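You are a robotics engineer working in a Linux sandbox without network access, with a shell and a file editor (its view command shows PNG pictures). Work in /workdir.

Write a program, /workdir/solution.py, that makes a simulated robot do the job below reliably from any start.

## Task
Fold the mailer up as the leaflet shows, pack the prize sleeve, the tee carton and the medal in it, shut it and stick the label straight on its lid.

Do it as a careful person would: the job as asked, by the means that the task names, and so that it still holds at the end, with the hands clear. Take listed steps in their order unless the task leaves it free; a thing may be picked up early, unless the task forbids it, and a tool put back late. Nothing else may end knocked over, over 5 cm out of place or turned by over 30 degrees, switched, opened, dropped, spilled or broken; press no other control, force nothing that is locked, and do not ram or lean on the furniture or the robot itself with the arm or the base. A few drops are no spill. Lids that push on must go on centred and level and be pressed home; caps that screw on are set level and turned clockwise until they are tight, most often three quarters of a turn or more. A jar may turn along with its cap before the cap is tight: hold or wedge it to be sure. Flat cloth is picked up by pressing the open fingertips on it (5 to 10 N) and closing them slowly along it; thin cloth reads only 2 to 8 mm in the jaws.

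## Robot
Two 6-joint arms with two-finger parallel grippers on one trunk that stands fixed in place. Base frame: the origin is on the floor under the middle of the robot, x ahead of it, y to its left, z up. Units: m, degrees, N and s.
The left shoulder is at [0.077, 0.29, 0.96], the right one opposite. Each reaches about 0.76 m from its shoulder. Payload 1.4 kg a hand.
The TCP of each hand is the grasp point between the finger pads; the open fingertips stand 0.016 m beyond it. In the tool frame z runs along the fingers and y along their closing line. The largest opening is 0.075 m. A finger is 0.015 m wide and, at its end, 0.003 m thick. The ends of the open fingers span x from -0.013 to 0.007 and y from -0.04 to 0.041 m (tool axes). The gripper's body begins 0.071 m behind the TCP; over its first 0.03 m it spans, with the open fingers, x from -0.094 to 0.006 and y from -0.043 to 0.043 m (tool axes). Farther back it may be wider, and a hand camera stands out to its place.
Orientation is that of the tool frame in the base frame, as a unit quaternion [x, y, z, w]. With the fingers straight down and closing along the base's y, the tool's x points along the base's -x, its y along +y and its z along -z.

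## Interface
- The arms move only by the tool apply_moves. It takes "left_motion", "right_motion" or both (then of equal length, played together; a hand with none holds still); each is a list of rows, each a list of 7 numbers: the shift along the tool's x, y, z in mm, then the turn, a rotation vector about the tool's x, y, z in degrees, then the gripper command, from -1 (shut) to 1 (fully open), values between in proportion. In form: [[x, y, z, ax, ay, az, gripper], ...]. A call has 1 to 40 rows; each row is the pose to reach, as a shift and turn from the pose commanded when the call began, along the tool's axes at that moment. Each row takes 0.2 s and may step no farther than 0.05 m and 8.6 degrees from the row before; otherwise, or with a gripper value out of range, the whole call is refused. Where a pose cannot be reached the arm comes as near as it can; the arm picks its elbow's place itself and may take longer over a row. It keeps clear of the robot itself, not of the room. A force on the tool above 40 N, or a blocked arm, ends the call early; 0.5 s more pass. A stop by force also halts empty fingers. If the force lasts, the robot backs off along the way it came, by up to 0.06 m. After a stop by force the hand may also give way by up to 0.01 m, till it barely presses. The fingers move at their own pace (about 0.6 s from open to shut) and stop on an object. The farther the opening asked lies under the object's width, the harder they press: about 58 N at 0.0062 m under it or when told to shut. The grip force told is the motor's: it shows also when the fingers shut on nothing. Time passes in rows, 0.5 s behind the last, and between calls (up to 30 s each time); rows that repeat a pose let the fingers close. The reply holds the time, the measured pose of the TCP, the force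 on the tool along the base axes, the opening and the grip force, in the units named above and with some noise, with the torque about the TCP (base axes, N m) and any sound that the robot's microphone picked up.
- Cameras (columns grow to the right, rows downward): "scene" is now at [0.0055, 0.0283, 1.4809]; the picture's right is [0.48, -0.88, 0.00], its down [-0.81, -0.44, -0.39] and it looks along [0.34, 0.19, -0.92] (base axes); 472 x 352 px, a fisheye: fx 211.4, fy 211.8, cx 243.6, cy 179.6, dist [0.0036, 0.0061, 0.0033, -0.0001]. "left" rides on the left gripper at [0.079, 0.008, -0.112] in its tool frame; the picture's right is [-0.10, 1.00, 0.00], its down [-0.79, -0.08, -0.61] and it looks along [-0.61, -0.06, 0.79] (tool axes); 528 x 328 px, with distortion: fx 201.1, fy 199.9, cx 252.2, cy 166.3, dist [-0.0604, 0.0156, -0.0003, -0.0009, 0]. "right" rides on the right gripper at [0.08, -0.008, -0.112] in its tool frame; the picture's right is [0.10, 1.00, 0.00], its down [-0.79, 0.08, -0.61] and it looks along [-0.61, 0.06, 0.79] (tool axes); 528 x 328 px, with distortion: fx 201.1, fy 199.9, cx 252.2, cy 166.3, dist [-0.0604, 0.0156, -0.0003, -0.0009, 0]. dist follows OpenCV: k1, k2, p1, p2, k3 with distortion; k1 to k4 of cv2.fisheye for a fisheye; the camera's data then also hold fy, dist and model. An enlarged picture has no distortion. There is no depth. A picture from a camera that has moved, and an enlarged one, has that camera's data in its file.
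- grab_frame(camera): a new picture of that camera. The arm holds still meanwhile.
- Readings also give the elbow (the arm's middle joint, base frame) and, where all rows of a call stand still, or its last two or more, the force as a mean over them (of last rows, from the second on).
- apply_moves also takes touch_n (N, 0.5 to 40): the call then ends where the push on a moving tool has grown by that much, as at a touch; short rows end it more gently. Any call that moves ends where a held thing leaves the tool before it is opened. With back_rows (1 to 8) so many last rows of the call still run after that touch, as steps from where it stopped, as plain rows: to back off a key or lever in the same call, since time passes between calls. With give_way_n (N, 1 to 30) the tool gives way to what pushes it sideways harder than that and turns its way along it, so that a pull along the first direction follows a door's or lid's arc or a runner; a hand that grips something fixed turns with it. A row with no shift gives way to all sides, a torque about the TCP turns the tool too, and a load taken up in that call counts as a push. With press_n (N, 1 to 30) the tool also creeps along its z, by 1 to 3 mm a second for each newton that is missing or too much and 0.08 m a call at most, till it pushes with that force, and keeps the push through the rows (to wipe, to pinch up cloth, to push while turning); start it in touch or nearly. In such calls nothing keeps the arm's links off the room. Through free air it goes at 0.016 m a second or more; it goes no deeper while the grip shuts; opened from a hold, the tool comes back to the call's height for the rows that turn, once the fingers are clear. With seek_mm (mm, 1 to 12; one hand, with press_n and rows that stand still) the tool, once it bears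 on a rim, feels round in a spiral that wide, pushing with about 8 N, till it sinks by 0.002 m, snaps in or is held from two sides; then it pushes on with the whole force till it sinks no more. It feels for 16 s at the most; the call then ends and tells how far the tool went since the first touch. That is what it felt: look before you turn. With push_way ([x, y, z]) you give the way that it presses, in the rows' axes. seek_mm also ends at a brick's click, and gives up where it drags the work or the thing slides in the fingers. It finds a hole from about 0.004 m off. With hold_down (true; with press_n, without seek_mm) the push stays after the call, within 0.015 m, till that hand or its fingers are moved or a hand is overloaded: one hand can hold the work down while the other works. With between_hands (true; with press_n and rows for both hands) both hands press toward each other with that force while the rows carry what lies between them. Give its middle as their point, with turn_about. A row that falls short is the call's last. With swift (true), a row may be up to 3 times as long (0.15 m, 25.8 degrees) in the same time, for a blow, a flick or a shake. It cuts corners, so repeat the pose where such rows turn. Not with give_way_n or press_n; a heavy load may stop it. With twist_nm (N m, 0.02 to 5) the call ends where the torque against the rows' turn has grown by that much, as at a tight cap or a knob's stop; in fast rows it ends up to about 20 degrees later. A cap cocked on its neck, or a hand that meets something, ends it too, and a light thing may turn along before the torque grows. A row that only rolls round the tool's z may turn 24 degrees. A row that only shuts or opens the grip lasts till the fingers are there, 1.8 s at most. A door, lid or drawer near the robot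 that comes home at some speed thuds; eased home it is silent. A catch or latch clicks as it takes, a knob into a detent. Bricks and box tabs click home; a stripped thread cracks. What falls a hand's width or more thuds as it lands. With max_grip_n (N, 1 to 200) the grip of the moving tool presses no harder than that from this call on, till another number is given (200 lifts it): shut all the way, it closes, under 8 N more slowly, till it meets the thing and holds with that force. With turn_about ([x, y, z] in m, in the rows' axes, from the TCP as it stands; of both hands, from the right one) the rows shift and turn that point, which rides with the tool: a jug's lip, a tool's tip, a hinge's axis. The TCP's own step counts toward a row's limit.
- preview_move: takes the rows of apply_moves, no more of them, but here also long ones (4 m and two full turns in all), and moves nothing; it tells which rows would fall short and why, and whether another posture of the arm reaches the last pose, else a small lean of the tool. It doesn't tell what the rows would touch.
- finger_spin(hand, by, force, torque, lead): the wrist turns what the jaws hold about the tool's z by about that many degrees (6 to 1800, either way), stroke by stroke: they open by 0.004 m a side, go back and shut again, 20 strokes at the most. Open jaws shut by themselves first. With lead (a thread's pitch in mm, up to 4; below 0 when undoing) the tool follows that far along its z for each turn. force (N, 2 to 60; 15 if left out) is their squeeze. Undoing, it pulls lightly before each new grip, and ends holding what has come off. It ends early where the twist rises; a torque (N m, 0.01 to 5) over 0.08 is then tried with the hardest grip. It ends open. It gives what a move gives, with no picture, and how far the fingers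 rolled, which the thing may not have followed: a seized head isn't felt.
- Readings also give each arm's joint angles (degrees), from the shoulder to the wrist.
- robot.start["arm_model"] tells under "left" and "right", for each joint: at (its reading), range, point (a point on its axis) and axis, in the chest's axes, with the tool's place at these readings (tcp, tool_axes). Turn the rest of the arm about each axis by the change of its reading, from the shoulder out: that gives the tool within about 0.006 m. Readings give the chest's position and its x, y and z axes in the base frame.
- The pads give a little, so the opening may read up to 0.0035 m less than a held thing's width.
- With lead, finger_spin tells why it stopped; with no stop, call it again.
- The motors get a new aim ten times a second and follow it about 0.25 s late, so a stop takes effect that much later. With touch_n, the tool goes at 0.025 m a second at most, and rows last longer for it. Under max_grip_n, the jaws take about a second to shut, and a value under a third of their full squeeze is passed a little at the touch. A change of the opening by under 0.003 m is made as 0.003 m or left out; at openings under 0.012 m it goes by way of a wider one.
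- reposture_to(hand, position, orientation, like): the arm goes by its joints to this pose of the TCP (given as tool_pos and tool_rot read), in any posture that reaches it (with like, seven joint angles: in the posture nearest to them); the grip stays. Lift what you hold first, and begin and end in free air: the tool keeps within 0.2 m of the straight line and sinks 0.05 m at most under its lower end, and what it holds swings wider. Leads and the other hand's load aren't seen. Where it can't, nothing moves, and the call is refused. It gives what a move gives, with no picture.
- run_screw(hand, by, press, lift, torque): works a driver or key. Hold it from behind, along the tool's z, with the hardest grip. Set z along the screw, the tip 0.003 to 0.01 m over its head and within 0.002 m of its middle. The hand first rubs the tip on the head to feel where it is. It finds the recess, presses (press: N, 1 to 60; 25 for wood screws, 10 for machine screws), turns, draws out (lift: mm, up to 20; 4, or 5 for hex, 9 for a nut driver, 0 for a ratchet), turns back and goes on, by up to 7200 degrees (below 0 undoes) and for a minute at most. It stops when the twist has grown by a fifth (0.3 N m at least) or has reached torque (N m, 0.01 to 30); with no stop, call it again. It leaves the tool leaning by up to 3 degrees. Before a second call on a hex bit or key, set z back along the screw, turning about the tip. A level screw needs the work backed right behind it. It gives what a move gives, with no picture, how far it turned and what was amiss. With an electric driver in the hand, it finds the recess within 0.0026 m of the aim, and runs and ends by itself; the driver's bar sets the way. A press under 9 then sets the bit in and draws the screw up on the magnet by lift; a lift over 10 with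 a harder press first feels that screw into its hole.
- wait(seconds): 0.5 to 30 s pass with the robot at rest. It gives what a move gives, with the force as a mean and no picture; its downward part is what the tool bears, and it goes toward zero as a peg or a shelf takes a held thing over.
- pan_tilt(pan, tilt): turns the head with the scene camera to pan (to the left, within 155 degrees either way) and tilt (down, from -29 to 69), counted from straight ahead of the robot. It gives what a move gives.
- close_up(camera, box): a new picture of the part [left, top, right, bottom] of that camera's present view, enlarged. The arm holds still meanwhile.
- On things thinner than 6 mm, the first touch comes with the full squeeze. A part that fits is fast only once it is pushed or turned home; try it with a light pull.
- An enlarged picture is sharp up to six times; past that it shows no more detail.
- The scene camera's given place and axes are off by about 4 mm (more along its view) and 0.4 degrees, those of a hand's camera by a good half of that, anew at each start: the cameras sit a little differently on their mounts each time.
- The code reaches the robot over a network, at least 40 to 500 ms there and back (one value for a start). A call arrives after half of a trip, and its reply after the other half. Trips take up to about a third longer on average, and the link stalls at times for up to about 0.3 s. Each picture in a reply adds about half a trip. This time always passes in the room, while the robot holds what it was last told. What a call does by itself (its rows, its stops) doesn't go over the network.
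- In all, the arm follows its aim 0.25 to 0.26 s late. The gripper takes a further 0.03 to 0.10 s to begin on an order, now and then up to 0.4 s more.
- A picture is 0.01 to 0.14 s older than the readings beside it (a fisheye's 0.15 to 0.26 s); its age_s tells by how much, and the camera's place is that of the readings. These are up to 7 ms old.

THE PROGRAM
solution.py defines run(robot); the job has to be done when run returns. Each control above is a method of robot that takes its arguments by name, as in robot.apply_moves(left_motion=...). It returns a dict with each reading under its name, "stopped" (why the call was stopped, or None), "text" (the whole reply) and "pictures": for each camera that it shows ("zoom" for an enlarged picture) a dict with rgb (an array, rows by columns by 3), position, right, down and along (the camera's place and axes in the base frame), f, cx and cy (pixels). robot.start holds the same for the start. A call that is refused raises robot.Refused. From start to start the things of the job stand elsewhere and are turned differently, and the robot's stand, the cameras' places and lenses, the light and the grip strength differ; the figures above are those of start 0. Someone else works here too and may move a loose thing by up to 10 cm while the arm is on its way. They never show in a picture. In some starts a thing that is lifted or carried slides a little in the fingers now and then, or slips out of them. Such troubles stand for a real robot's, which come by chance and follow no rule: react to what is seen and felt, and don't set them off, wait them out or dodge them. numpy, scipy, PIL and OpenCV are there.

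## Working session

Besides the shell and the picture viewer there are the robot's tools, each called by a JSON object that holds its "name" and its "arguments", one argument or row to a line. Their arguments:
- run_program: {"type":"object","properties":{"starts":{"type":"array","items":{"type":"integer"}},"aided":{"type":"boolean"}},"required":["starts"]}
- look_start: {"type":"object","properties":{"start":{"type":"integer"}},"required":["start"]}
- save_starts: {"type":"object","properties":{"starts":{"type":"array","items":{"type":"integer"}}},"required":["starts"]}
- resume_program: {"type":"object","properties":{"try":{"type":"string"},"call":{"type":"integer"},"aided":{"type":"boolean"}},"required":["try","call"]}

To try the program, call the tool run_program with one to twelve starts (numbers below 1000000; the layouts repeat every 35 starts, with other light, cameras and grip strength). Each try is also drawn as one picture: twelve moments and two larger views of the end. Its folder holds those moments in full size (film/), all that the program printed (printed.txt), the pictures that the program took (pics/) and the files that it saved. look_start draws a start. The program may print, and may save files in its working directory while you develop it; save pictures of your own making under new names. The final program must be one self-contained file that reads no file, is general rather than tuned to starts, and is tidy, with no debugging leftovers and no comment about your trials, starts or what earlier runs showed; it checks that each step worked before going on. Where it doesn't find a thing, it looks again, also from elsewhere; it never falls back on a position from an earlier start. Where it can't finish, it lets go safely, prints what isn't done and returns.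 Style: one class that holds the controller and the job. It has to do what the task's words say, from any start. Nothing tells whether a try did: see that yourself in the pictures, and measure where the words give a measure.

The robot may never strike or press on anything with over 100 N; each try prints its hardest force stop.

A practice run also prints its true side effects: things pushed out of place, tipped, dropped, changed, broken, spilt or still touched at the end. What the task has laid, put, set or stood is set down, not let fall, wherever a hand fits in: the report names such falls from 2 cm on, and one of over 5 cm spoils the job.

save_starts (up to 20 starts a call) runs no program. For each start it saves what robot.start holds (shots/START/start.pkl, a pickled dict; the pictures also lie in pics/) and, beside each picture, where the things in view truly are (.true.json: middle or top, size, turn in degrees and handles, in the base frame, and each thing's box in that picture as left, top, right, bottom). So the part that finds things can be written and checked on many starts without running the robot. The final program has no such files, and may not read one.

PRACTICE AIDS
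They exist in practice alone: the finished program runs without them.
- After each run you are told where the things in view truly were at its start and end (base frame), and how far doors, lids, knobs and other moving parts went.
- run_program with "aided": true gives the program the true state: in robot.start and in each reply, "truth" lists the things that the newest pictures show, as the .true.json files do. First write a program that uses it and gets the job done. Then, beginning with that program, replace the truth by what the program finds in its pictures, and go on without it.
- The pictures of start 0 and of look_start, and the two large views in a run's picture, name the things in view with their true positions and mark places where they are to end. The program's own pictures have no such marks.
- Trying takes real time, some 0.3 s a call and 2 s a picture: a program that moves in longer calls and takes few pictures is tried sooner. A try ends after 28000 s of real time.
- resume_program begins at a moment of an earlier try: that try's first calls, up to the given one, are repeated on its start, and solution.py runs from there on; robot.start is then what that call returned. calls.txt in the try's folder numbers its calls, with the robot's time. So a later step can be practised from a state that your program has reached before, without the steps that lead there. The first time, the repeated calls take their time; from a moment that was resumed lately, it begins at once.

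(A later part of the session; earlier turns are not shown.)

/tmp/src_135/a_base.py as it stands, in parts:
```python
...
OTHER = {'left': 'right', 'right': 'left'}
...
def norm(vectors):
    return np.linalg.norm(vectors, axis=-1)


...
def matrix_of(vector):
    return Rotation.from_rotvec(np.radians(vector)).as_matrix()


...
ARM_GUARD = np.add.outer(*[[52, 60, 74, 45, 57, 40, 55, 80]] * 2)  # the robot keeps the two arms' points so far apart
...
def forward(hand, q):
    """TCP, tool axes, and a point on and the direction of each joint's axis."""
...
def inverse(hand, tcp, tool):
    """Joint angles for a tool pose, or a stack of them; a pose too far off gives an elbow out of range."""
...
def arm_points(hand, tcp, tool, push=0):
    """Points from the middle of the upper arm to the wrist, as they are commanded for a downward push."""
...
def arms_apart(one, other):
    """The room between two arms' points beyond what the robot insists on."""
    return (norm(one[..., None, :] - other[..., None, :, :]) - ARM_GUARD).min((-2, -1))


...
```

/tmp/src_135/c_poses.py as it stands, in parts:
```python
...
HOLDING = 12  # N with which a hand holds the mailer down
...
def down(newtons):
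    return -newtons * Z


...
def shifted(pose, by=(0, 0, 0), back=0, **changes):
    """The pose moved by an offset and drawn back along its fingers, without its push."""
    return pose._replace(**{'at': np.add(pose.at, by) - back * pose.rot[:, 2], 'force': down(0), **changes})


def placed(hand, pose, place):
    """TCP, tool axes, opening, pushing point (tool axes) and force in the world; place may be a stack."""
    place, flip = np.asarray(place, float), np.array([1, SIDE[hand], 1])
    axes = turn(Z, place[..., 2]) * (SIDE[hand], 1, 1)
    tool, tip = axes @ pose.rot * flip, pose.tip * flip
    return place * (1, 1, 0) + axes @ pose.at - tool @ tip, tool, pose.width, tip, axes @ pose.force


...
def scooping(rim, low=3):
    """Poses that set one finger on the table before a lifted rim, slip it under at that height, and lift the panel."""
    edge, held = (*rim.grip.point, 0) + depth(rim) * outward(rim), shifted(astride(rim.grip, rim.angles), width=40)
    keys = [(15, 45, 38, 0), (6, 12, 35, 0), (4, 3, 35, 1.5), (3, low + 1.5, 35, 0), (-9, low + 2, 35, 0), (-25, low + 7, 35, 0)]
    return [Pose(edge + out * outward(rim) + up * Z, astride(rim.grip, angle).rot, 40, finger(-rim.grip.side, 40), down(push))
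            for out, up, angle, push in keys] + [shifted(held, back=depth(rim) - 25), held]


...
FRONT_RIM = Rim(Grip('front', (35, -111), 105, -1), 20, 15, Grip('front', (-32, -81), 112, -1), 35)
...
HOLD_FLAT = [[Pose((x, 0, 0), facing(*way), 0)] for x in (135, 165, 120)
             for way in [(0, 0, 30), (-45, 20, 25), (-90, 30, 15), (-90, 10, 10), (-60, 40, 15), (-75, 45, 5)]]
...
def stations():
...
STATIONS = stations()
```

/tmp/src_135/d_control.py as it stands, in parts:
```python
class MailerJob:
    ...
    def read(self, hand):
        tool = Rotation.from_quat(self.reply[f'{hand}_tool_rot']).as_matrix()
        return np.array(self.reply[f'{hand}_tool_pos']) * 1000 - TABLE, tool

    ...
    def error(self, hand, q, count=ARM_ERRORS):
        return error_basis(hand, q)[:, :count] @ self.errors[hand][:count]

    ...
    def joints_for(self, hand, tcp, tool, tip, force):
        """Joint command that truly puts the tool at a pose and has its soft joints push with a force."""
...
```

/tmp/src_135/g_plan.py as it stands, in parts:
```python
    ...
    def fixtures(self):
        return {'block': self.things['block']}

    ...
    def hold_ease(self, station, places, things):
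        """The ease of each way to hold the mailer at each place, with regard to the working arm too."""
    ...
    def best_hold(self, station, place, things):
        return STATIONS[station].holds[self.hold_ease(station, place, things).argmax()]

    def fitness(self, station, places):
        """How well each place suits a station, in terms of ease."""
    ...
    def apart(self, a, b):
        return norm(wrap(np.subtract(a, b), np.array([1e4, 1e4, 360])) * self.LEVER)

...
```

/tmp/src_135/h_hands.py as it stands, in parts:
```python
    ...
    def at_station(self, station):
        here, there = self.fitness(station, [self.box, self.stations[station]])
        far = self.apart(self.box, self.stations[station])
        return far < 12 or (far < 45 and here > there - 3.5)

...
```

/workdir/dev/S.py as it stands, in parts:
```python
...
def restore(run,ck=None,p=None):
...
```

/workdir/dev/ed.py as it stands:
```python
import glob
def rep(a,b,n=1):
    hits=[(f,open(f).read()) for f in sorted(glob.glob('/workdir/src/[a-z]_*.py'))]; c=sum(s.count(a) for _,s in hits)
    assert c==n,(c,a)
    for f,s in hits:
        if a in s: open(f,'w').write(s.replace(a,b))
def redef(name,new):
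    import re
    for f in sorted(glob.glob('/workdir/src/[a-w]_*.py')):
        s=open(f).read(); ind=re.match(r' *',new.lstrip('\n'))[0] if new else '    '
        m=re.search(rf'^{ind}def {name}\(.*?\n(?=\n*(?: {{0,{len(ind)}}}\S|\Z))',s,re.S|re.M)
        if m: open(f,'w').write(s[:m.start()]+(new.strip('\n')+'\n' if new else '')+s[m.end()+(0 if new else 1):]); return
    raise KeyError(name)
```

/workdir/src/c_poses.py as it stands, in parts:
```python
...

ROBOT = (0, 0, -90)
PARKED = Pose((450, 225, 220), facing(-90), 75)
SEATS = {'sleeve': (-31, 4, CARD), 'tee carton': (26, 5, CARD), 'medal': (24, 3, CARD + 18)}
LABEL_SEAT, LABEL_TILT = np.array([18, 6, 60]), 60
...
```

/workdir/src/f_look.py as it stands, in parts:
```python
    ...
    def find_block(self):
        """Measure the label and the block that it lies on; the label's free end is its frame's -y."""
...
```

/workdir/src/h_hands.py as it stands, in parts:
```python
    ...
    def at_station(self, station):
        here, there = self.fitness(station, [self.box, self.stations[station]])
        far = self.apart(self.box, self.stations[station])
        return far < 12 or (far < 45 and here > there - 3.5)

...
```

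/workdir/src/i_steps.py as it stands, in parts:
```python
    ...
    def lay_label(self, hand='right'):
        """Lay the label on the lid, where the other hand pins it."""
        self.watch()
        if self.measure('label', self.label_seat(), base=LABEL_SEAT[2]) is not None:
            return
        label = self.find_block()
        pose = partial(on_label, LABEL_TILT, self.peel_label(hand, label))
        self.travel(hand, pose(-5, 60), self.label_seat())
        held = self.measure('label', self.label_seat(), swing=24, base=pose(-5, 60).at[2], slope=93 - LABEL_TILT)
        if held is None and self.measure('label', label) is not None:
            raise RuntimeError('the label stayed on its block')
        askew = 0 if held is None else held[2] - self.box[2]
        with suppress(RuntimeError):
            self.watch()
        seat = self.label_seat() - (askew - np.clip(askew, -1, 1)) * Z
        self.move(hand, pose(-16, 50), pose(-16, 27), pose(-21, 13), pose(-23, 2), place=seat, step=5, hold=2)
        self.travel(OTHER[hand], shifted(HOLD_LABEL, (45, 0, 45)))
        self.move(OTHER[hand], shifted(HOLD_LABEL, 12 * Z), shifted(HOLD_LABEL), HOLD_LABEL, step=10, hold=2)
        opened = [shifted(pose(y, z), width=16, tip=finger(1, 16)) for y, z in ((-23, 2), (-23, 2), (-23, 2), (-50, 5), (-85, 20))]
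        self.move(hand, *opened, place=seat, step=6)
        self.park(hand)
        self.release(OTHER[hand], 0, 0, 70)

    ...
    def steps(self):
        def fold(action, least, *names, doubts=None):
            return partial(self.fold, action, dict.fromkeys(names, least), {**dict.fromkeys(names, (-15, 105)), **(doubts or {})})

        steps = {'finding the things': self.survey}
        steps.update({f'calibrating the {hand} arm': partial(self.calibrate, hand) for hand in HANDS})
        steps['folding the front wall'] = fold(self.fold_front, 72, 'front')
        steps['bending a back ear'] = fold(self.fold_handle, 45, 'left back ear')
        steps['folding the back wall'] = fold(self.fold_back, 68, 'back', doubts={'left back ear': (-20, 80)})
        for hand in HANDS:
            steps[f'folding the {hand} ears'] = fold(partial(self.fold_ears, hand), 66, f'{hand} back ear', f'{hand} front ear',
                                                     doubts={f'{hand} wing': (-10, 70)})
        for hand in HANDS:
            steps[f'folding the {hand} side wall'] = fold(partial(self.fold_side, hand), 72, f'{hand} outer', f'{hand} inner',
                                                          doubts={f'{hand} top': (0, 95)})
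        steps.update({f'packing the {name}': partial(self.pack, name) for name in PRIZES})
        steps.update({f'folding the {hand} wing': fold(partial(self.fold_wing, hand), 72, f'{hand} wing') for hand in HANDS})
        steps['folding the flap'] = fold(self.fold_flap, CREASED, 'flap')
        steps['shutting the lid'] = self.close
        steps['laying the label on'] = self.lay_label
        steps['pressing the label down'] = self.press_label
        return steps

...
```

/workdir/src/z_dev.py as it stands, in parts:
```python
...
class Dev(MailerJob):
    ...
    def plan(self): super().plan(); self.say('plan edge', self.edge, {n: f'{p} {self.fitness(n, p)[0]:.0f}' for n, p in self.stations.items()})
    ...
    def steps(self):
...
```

```bash
cd /workdir; cat src/g_plan.py; grep -n "def arms_apart" -B12 -A8 src/a_base.py; grep -n "^HOLD_FLAT" -A2 src/c_poses.py; grep -n "'front':" -A2 src/c_poses.py; grep "plan edge" runs/135_start192/log.txt | cut -c1-300; grep -c "would meet" runs/1[0-3]*/log.txt | grep -v ":0"
```

```text
    # ------------------------------------------------------------ planning

    def room(self, points, things):
        """Distance from each point to the leaflet or the nearest of these things."""
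        gaps = [sample(*self.leaflet, np.clip(points, -600, 1100)) if self.leaflet else np.full(points.shape[:-1], np.inf)]
        return np.min(gaps + [cuboid_distance(place, SIZES[name], points) for name, place in things.items() if name in SIZES], 0)

    def fixtures(self):
        return {'block': self.things['block']}

    def ease(self, hand, poses, places, things):
        """How easily the hand takes all the poses at each place; below zero it cannot, or would touch something."""
        places = np.reshape(places, (-1, 3))
        ease = np.full(len(places), self.AMPLE)
        for pose in poses:
            live, (centres, radii) = ease > -self.AMPLE, hand_spheres(pose.width)
            tcp, tool, _, tip, _ = placed(hand, pose, places[live])
            gap = (self.room(tcp[:, None] + centres @ tool.swapaxes(1, 2), things) - radii).min(1)
            if pose.at[2] < 5:  # fingers that bear on the table need it under them
                gap = np.minimum(gap, (tcp + tool @ TIP)[:, 0] - abs(tool[:, 0, 1]) * pose.width / 2 - self.edge - 4)
            ease[live] = np.min([ease[live], reach_margin(hand, tcp, tool), gap / 2], 0)
        return ease

    def box_ease(self, folds, places):
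        """The like for the mailer, which must stay off the fixtures and on the table."""
        places = np.reshape(places, (-1, 1, 3))
        points = to_world(places, outline_points(mailer_solids((0, 0, 0), folds), 35))
        gaps = [self.room(points, self.fixtures()).min(1), points[..., 0].min(1) - max(self.edge - 80, STAND[0]),
                places[:, 0, 0] - self.edge - 65]
        return np.minimum(np.min(gaps, 0) / 2, self.AMPLE)

    def hold_ease(self, station, places, things):
        """The ease of each way to hold the mailer at each place, with regard to the working arm too."""
        (hand, work), = STATIONS[station].work.items()
        places, holder = np.reshape(places, (-1, 3)), OTHER[hand]
        worker = np.array([arm_points(hand, *placed(hand, pose, places)[:2], -pose.force[2]) for pose in work])

        def spare(pose):
            return arms_apart(worker, arm_points(holder, *placed(holder, pose, places)[:2], HOLDING)).min(0) / 3 - 3

        return np.array([np.min([self.ease(holder, poses, places, things), *map(spare, poses)], 0)
                         for poses in STATIONS[station].holds])

    def best_hold(self, station, place, things):
        return STATIONS[station].holds[self.hold_ease(station, place, things).argmax()]

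    def fitness(self, station, places):
        """How well each place suits a station, in terms of ease."""
        (folds, work, holds), places = STATIONS[station], np.reshape(places, (-1, 3))
        tests = [partial(self.box_ease, folds)] + [partial(self.ease, *part, things=self.fixtures()) for part in work.items()]
        tests += [lambda at: self.hold_ease(station, at, self.fixtures()).max(0)] * bool(holds)
        lack = np.zeros(len(places))
        for test in tests:
            live = lack < max(1.5 * self.AMPLE, lack.min() + 1)
            lack[live] = np.hypot(lack[live], self.AMPLE - test(places[live]))
        return self.AMPLE - lack

    def apart(self, a, b):
        return norm(wrap(np.subtract(a, b), np.array([1e4, 1e4, 360])) * self.LEVER)

    def way(self, start, goal, folds):
        """Places that lead the mailer from one place to another, turning either way and round what is between."""
        def cost(places):
            return len(places) + np.sum((self.AMPLE - self.box_ease(folds, places)) ** 2) / 4

        def path(swing, detour):
            keys = np.linspace(start, (*goal[:2], start[2] + swing), 5)[[0, 1, 3, 4]] + np.outer([0, 1, 1, 0], detour)
            return np.array([start, *through(keys * self.LEVER, 12) / self.LEVER])

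        swing = wrap(goal[2] - start[2])
        swings = [swing, swing - np.copysign(360, swing)][:1 + (abs(swing) > 90)]
        return min((path(swing, (x, y, 0)) for swing in swings for x in (0, -25, 25, 50) for y in (0, 40, -40, 80, 130)), key=cost)

    def plan(self):
        """Choose where the mailer stands for each part of the work, so that it is slid little."""
        grid = np.array(list(product(range(300, 541, 15), range(-120, 301, 20), range(-138, 1, 6))), float)
        trails, costs = [[self.box]], 0
        for station in STATIONS:
            fitness = self.fitness(station, grid)
            good = np.argsort(self.apart(grid, (410, 60, -70)) / 1000 - fitness)[:800]
            far = self.apart(grid[good, None], [trail[-1] for trail in trails])
            total = costs + far / 100 + (far > 0) - fitness[good, None]
            trails, costs = [trails[i] + [place] for i, place in zip(total.argmin(1), grid[good])], total.min(1)
        self.stations = dict(zip(STATIONS, trails[costs.argmin()][1:]))

    def used_space(self, first):
        """Balls that hold the mailer and the hands from a station on, as far as they come near the table."""
        place, folds, points, balls = self.box, self.folds, [], []
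        for station, goal in list(self.stations.items())[list(STATIONS).index(first):]:
            points.extend(to_world(self.way(place, goal, folds)[:, None], outline_points(mailer_solids((0, 0, 0), folds), 30)))
            place, (folds, work, holds) = goal, STATIONS[station]
            for hand in HANDS if holds else work:
                for pose in work.get(hand) or self.best_hold(station, place, self.fixtures()):
                    (tcp, tool), (centres, radii) = placed(hand, pose, place)[:2], hand_spheres(pose.width)
                    balls.append(np.c_[tcp + centres @ tool.T, radii])
        balls = np.vstack(balls + [np.insert(np.vstack(points), 3, 5, axis=1)])
        return balls[balls[:, 2] - balls[:, 3] < 70]

145-
146-def arm_points(hand, tcp, tool, push=0):
147-    """Points from the middle of the upper arm to the wrist, as they are commanded for a downward push."""
148-    q = inverse(hand, tcp, tool)
149-    plane, pitches = turn(Z, SIDE[hand] * q[..., 0]), np.cumsum(q[..., 1:4], -1) - (0, atan(60, 245), 0)
150-    shoulder, spans = (60, -300 * SIDE[hand], 220) + 20 * plane[..., 0], (264, 252, 74) * sin(pitches)
151-    levers = np.sum((tcp - shoulder) * plane[..., 0], -1, keepdims=True) - np.cumsum(spans, -1) + spans
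152-    links = plane[..., None, :, :] @ turn(Y, pitches + np.cumsum(push * levers / STIFFNESS[1:4], -1)) @ Z
153-    lengths = np.clip(np.subtract.outer([134, 199, 264, 356, 446, 516, 553, 590], [0, 264, 516]), 0, (264, 252, 74))
154-    return shoulder[..., None, :] + lengths @ links
155-
156-
157:def arms_apart(one, other):
158-    """The room between two arms' points beyond what the robot insists on."""
159-    return (norm(one[..., None, :] - other[..., None, :, :]) - ARM_GUARD).min((-2, -1))
160-
161-
162-def error_basis(hand, q):
163-    """True less read tool pose (shift, turn) for a unit of each joint offset, sag, base and camera error."""
164-    tcp, tool, pivots, axes = forward(hand, q)
165-
188:HOLD_FLAT = [[Pose((x, 0, 0), facing(*way), 0)] for x in (135, 165, 120)
189-             for way in [(0, 0, 30), (-45, 20, 25), (-90, 30, 15), (-90, 10, 10), (-60, 40, 15), (-75, 45, 5)]]
190-HOLD_TRAY = Pose((64, -25, 63), facing(-90, 0, 68), 0)
205:    walls = {'front': 88, 'back': 85}
206-    tray = dict(walls, **{f'{hand} {panel}': 90 for hand in HANDS for panel in chain('inner')})
207-    handle = lifting(EAR_RIM) + held(EAR_RIM.grip, 40, 110) + held(HANDLE, (0, 65), (35, 65))
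--
216:        'front': Station({}, {'left': lifting(FRONT_RIM) + held(FRONT_RIM.grip, 35, 150)}, HOLD_FLAT),
217:        'ear': Station({'front': 88}, {'left': handle}, HOLD_FLAT),
218:        'back': Station({'front': 88, 'back': 40}, {'left': held(HANDLE, *BACK_WALL_KEYS, (83, 0))}),
219-        **{f'{hand} ears': Station(walls, {hand: ears}, HOLD_FLAT) for hand in HANDS},
220-        **{f'{hand} side': Station(walls, {hand: side}, [[HOLD_FRONT, astride(HOLD_BACK, (85, 82))]]) for hand in HANDS},
[19 13s] plan edge 222.0 {'front': '[420. 200. -42.] 9', 'ear': '[420. 200. -42.] 9', 'back': '[405.  80. -90.] 9', 'left ears': '[405.  80. -90.] 9', 'right ears': '[345. -60. -84.] 9', 'left side': '[405. 100. -90.] 9', 'right side': '[405. 100. -90.] 9', 'packing': '[405. 100. -90.] 9', 'left win
runs/105_start103/log.txt:3
runs/105_start108/log.txt:10
runs/105_start115/log.txt:2
runs/105_start116/log.txt:1
runs/107_start151/log.txt:1
runs/109_start164/log.txt:1
runs/109_start166/log.txt:1
runs/109_start170/log.txt:8
runs/109_start171/log.txt:28
runs/110_start166/log.txt:1
runs/110_start170/log.txt:3
runs/135_start186/log.txt:3
runs/135_start192/log.txt:9
```

```bash
cd /workdir; grep -n "def lifting" -A4 src/c_poses.py; grep -n "def scooping" -A12 src/c_poses.py; grep -n "^ARM_GUARD" -A2 src/a_base.py; grep "would meet" runs/135_start186/log.txt runs/110_start170/log.txt | cut -c1-190; cat > /tmp/t3.py <<'E'
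exec(open('dev/S.py').read())
for p in (130,144,209):
    j=restore('135_start192',p,p); print(p,j.box,j.at_station('front'),j.fitness('front',[j.box,j.stations['front']]))
    e=j.hold_ease('front',j.box,j.things).ravel(); print(e)
    hold=HOLD_FLAT[e.argmax()][0]
    o=arm_points('right',*placed('right',hold,j.box)[:2],HOLDING); o2=arm_points('right',*j.sent['right'])
    for oo in (o,o2): print([round(float(arms_apart(arm_points('left',*placed('left',q,j.box)[:2]),oo))) for q in scooping(FRONT_RIM)[:4]+STATIONS['front'].work['left']])
E
python3 /tmp/t3.py; grep -E "^(14[3-7]) " runs/135_start192/moves.txt | cut -c1-200
```

```text
82:def lifting(rim):
83-    return [pinching(rim), pinching(rim, 0, push=rim.press), pinching(rim, 30, push=rim.press), *scooping(rim)[::2], scooping(rim)[-1]]
84-
85-
86-def straddling(lean):
74:def scooping(rim, low=3):
75-    """Poses that set one finger on the table before a lifted rim, slip it under at that height, and lift the panel."""
76-    edge, held = (*rim.grip.point, 0) + depth(rim) * outward(rim), shifted(astride(rim.grip, rim.angles), width=40)
77-    keys = [(15, 45, 38, 0), (6, 12, 35, 0), (4, 3, 35, 1.5), (3, low + 1.5, 35, 0), (-9, low + 2, 35, 0), (-25, low + 7, 35, 0)]
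78-    return [Pose(edge + out * outward(rim) + up * Z, astride(rim.grip, angle).rot, 40, finger(-rim.grip.side, 40), down(push))
79-            for out, up, angle, push in keys] + [shifted(held, back=depth(rim) - 25), held]
80-
81-
82-def lifting(rim):
83-    return [pinching(rim), pinching(rim, 0, push=rim.press), pinching(rim, 30, push=rim.press), *scooping(rim)[::2], scooping(rim)[-1]]
84-
85-
86-def straddling(lean):
87:ARM_GUARD = np.add.outer(*[[52, 60, 74, 45, 57, 40, 55, 80]] * 2)  # the robot keeps the two arms' points so far apart
88:ARM_GUARD[5:, 5:] -= 45  # the wrists are kept apart by the poses themselves
89-ARM_ERRORS = 15  # the entries of the error model that concern the fingers; the rest concern the camera
90-HEIGHT_ERROR = 12  # the entry for the height of the arm's base
runs/135_start186/log.txt:[54 86s]   ! calibrate>travel right hand out of reach, approached as far as the arm can: row 4 (row 4: the arm would meet the robot's body; short by 0.004 m and 5.0
runs/135_start186/log.txt:[55 87s]   ! calibrate>travel right hand out of reach, approached as far as the arm can: row 1 (row 1: the arm would meet the robot's body; short by 0.004 m and 5.0
runs/135_start186/log.txt:[56 87s]   ! calibrate>travel right hand out of reach, approached as far as the arm can: row 1 (row 1: the arm would meet the robot's body; short by 0.005 m and 7.0
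runs/110_start170/log.txt:[245 624s]   ! fold_ears>bend>move right hand out of reach, approached as far as the arm can: row 22 (row 22: the arm would meet the other arm; short by 0.003 m and
runs/110_start170/log.txt:[246 625s]   ! fold_ears>bend>move right hand out of reach, approached as far as the arm can: row 1 (row 1: the arm would meet the other arm; short by 0.006 m and 5
runs/110_start170/log.txt:[247 626s]   ! fold_ears>bend>move right hand out of reach, approached as far as the arm can: row 1 (row 1: the arm would meet the other arm; short by 0.006 m and 5
130 [420. 200. -42.] True [9. 9.]
[-88.7 -37.1 -10.2 -79.2   2.6  -4.8 -96.5 -44.2 -16.5 -84.7   9.    2.3 -85.3 -34.   -8.5 -76.9  -0.9  -8.3]
[38, 49, 52, 51, 100, 100, 158, 38, 52, 48, 46, 45, 45, 45, 138, 190]
[268, 290, 295, 296, 413, 413, 454, 268, 295, 306, 315, 319, 319, 392, 449, 527]
144 [428.1 199.1 -39. ] True [3.2 9. ]
[-105.2  -52.2  -23.9  -92.8   -1.    -7.8 -114.7  -61.1  -31.8 -100.1    3.2   -0.6 -101.   -48.3  -20.4  -89.7   -3.5  -11.2]
[18, 40, 43, 42, 92, 92, 155, 18, 43, 38, 36, 35, 35, 39, 137, 191]
[-10, 11, 17, 17, 79, 79, 138, -10, 17, 23, 27, 28, 28, 28, 120, 175]
209 [420. 200. -42.] True [9. 9.]
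[-88.7 -37.1 -10.2 -79.2   2.6  -4.8 -96.5 -44.2 -16.5 -84.7   9.    2.3 -85.3 -34.   -8.5 -76.9  -0.9  -8.3]
[38, 49, 52, 51, 100, 100, 158, 38, 52, 48, 46, 45, 45, 45, 138, 190]
[268, 290, 295, 296, 414, 414, 454, 268, 295, 306, 315, 319, 319, 392, 449, 527]
143 fold_front>lift>pinch>park>travel l tip [314.5  64.  219.4] lag [-0.7 -3.  -0.6] w 74.9 F [-1. -2. -2.] r tip [161.1  -3.    1.3] lag [-4.8  0.2  1.4] w 0.0 F [-2. -1. 13.]
145 fold_front>lift>approach>travel l tip [-17.  -99.1  62.7] lag [-2.7 20.8  1.9] w 39.9 F [-1.  2.  0.] r tip [161.1  -2.5   1.3] lag [-4.7  0.5  1.4] w 0.0 F [-1. -0. 13.]
146 fold_front>lift>approach>travel l tip [-17.  -99.1  62.8] lag [-2.7 20.8  2. ] w 39.9 F [0. 2. 0.] r tip [161.1  -2.5   1.3] lag [-4.7  0.5  1.4] w 0.0 F [-1. -1. 12.]
147 let_go>release>draw_off l tip [-16.7 -98.8  62.7] lag [ 23.9  11.2 -68.3] w 59.8 F [-0. -1.  1.] r tip [161.1  -2.5   1.3] lag [-4.7  0.5  1.4] w 0.0 F [-1. -2. 13.]
```

```bash
cd /workdir; sed -n 162,176p src/a_base.py; grep -n "^ERROR_MEAN" -A3 src/a_base.py | cut -c1-220; grep -n "stations" src/e_calib.py; cat > /tmp/t4.py <<'E'
exec(open('dev/S.py').read())
R=[]
for d in sorted(glob.glob('runs/13[05]_*')+glob.glob('runs/110_*')):
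    cks=sorted(glob.glob(d+'/ck_*'))
    if len(cks)<12: continue
    j=restore(d[5:],int(cks[5][-8:-4]))
    row=[]
    for st,S in STATIONS.items():
        if not S.holds: continue
        (hand,work),=S.work.items(); pl=j.stations[st]; hold=shifted(j.best_hold(st,pl,j.fixtures())[0],force=down(HOLDING))
        def exact(h,p):
            a=placed(h,p,pl); return arm_points(h,*forward(h,j.joints_for(h,a[0],a[1],a[3],a[4]))[:2])
        def plain(h,p): return arm_points(h,*placed(h,p,pl)[:2],-p.force[2])
        def offs(h,p):
            tcp,tool=placed(h,p,pl)[:2]; e=j.error(h,inverse(h,*placed(h,p,np.array([410,60,-70.]))[:2])); return arm_points(h,tcp-e[:3],matrix_of(-e[3:])@tool,-p.force[2])
        def jo(h,p):
            tcp,tool=placed(h,p,pl)[:2]; return arm_points(h,*forward(h,inverse(h,tcp-j.errors[h][10:13],tool)-j.errors[h][:6])[:2],-p.force[2])
        row.append([min(arms_apart(f(hand,p),f(OTHER[hand],hold)) for p in work) for f in (exact,plain,offs,jo)])
    R.append(row)
R=np.array(R); print([s for s,S in STATIONS.items() if S.holds],len(R))
print('exact min',R[:,:,0].min(0),'mean',R[:,:,0].mean(0))
for k in (1,2,3): e=R[:,:,k]-R[:,:,0]; print(k,e.mean(0),e.std(0))
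E
python3 /tmp/t4.py
```

```text
def error_basis(hand, q):
    """True less read tool pose (shift, turn) for a unit of each joint offset, sag, base and camera error."""
    tcp, tool, pivots, axes = forward(hand, q)

    def twist(axis, point):
        return np.r_[np.radians(np.cross(axis, tcp - point)), axis]

    centres = np.vstack([(pivots[1:4] + pivots[2:5]) / 2, pivots[4] + np.outer([10, 70], tool[:, 2])])
    joints = [twist(axis, pivot) for axis, pivot in zip(axes, pivots)]
    sag = [joints[i] * (LINK_WEIGHTS[i - 1:] @ np.cross(Z, centres[i - 1:] - pivots[i]) @ axes[i]) / 1000
           for i in range(1, 5)]
    base = [*np.eye(6)[:3], twist(X, pivots[1]), twist(Y, pivots[1])]
    camera = [np.r_[axis, 0, 0, 0] for axis in tool.T] + [twist(axis, tcp + tool @ CAMERA_MOUNT) for axis in tool.T]
    return np.array(joints + sag + base + camera).T

91:ERROR_MEAN = np.r_[[0] * 6, 0.08, 0.12, 0.6, 1.1, [0] * 11]
92-ERROR_SPREAD = np.r_[[2] * 6, 0.06, 0.08, 0.6, 0.8, 7, 7, 4, 0.4, 0.8, [3] * 3, [0.3] * 3]
93-
94-
['front', 'ear', 'left ears', 'right ears', 'left side', 'right side', 'left wing', 'right wing'] 27
exact min [15.8 94.8 29.5 25.6 54.  40.8 85.3 82.2] mean [ 37.2 113.5  40.9  39.6  63.8  61.9 102.   96.4]
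1 [ 5.7  0.8  1.6  1.2  1.7  1.3  0.7 -0.5] [5.5 7.  6.6 6.6 5.4 6.2 6.  7.5]
2 [-0.9 -0.7  0.5  0.9 -0.9 -0.4 -0.5  0.5] [1.9 3.  1.5 1.5 1.  1.2 1.5 1.3]
3 [ 2.3  0.3  1.2  0.7  0.9  0.4 -0.3 -1.1] [2.5 1.1 1.3 1.1 1.3 1.5 1.1 0.9]
```

```bash
cd /workdir; python3 - <<'E'
exec(open('dev/ed.py').read())
rep("""        worker = np.array([arm_points(hand, *placed(hand, pose, places)[:2], -pose.force[2]) for pose in work])

        def spare(pose):
            return arms_apart(worker, arm_points(holder, *placed(holder, pose, places)[:2], HOLDING)).min(0) / 3 - 3

""","""
        def arm(side, pose, push):
            tcp, tool = placed(side, pose, places)[:2]
            error = self.error(side, inverse(side, *placed(side, pose, WORKPLACE)[:2]))
            return arm_points(side, tcp - error[:3], matrix_of(-error[3:]) @ tool, push)

        def spare(pose):
            return arms_apart(worker, arm(holder, pose, HOLDING)).min(0) / 3 - 3

        worker = np.array([arm(hand, pose, -pose.force[2]) for pose in work])
""")
rep("self.apart(grid, (410, 60, -70))","self.apart(grid, WORKPLACE)")
rep("ROBOT = (0, 0, -90)\n","ROBOT = (0, 0, -90)\nWORKPLACE = (410, 60, -70)  # about here both arms reach the mailer best\n")
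rep("""        self.find_block()
        self.plan()
""","""        self.find_block()
""")
rep("""        steps['folding the front wall'] =""","""        steps['planning the work'] = self.plan
        steps['folding the front wall'] =""")
E
cat > /tmp/t5.py <<'E'
exec(open('dev/S.py').read())
import time
for d in sorted(glob.glob('runs/135_*')):
    cks=sorted(glob.glob(d+'/ck_*'))
    j=restore(d[5:],int(cks[3][-8:-4])); old=dict(j.stations); t=time.time(); j.plan()
    print(d[-3:],round(time.time()-t,1),' '.join(f"{s}:{old[s].astype(int)}{j.fitness(s,old[s])[0]:.0f}>{p.astype(int)}{j.fitness(s,p)[0]:.0f}" for s,p in j.stations.items() if norm(p-old[s])>25 or j.fitness(s,old[s])[0]<6).replace('  ',' '))
E
python3 /tmp/t5.py
```

```text
179 9.2 
183 10.1 
184 9.0 
185 7.9 front:[450 100 -42]2>[450 100 -42]2
186 9.5 
187 9.0 
188 10.3 
189 9.3 front:[420 100 -48]7>[420 140 -48]9 ear:[420 100 -48]9>[420 140 -48]9 back:[435  0 -96]9>[405 80 -90]9 left ears:[435  0 -96]9>[405 80 -90]9 right ears:[405 -60 -90]9>[360  0 -78]9 left side:[405 -60 -90]9>[405 20 -90]9 right side:[405 -60 -90]9>[405 20 -90]9 right wing:[390  0 -90]9>[405 20 -84]9 lid:[390  0 -90]9>[405 20 -84]9
190 9.5 
191 10.4 
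192 9.2 
193 8.7 
```

```bash
cd /workdir; cat > /tmp/t3.py <<'E'
exec(open('dev/S.py').read())
j=restore('135_start192',144,144); print(j.box,j.at_station('front'),j.fitness('front',[j.box,j.stations['front']]))
e=j.hold_ease('front',j.box,j.things).ravel(); print(e); print(j.errors)
hold=shifted(HOLD_FLAT[10][0],force=down(HOLDING)); a=placed('right',hold,j.box)
print(inverse('right',*a[:2]), j.joints_for('right',a[0],a[1],a[3],a[4]), inverse('right',*j.sent['right']), inverse('right',*j.read('right')))
print(arm_points('right',*a[:2],HOLDING)-arm_points('right',*j.sent['right']))
q=scooping(FRONT_RIM)[0]; b=placed('left',q,j.box); print(inverse('left',*b[:2]),j.joints_for('left',b[0],b[1],b[3],b[4]))
L=arm_points('left',*forward('left',j.joints_for('left',b[0],b[1],b[3],b[4]))[:2]); D=norm(L[:,None]-arm_points('right',*j.sent['right']))-ARM_GUARD; print(D.min(),np.unravel_index(D.argmin(),D.shape))
E
python3 /tmp/t3.py
```

```text
[428.1 199.1 -39. ] True [-2.   6.9]
[-105.2  -52.2  -23.9  -92.8   -4.7   -9.7 -114.7  -61.1  -31.8 -100.1   -2.2   -2.  -101.   -48.3  -20.4  -89.7   -6.9  -13.5]
{'left': array([  0.9,   0.2,  -0.1,  -3. ,   1.7,  -4.2,   0.1,   0. ,   0.6,   1.2, -12.2, -13.5,   0.2,  -0.4,  -1.1,  -3. ,  -0.1,   3.3,  -0.2,  -0.1,   0.1]), 'right': array([ -1.5,  -0.6,   0.9,  -4.4,  -2.2,  -3.8,   0.1,   0.1,   0.5,   2.2, -18.5,  -6.3,   0.3,   0.9,  -1.5,   2.8,  -0.3,  -7.2,  -0.3,  -0.6,  -0.1])}
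[ 34.   72.9  47.8  24.3  64.6 -44.3] [ 35.   87.9  30.1  45.6  69.  -40.8] [ 35.2  88.   30.4  46.   69.2 -40.7] [ 35.4  81.2  29.2  38.   66.6 -41. ]
[[ -0.5  -4.2  23. ]
 [ -0.9  -6.1  34.1]
 [ -1.2  -8.   45.3]
 [ -4.9 -12.7  29.4]
 [ -8.5 -17.3  13.9]
 [-11.4 -20.9   1.9]
 [ -9.4 -19.9   2.6]
 [ -7.5 -18.8   3.2]]
[ 55.8  37.  113.8  14.7 143.9  -1.6] [ 52.2  36.4 115.9  13.2 141.4  -1.2]
7.205704608665769 (np.int64(7), np.int64(2))
```

```bash
cd /workdir; python3 - <<'E'
exec(open('dev/ed.py').read())
rep("return far < 12 or (far < 45 and here > there - 3.5)","return far < (12 if here > 1 else 6) or (far < 45 and here > there - 3.5)")
E
dev/mk tries=12; rm -rf /tmp/src_136; cp -r src /tmp/src_136
```

```text
(no output)
```

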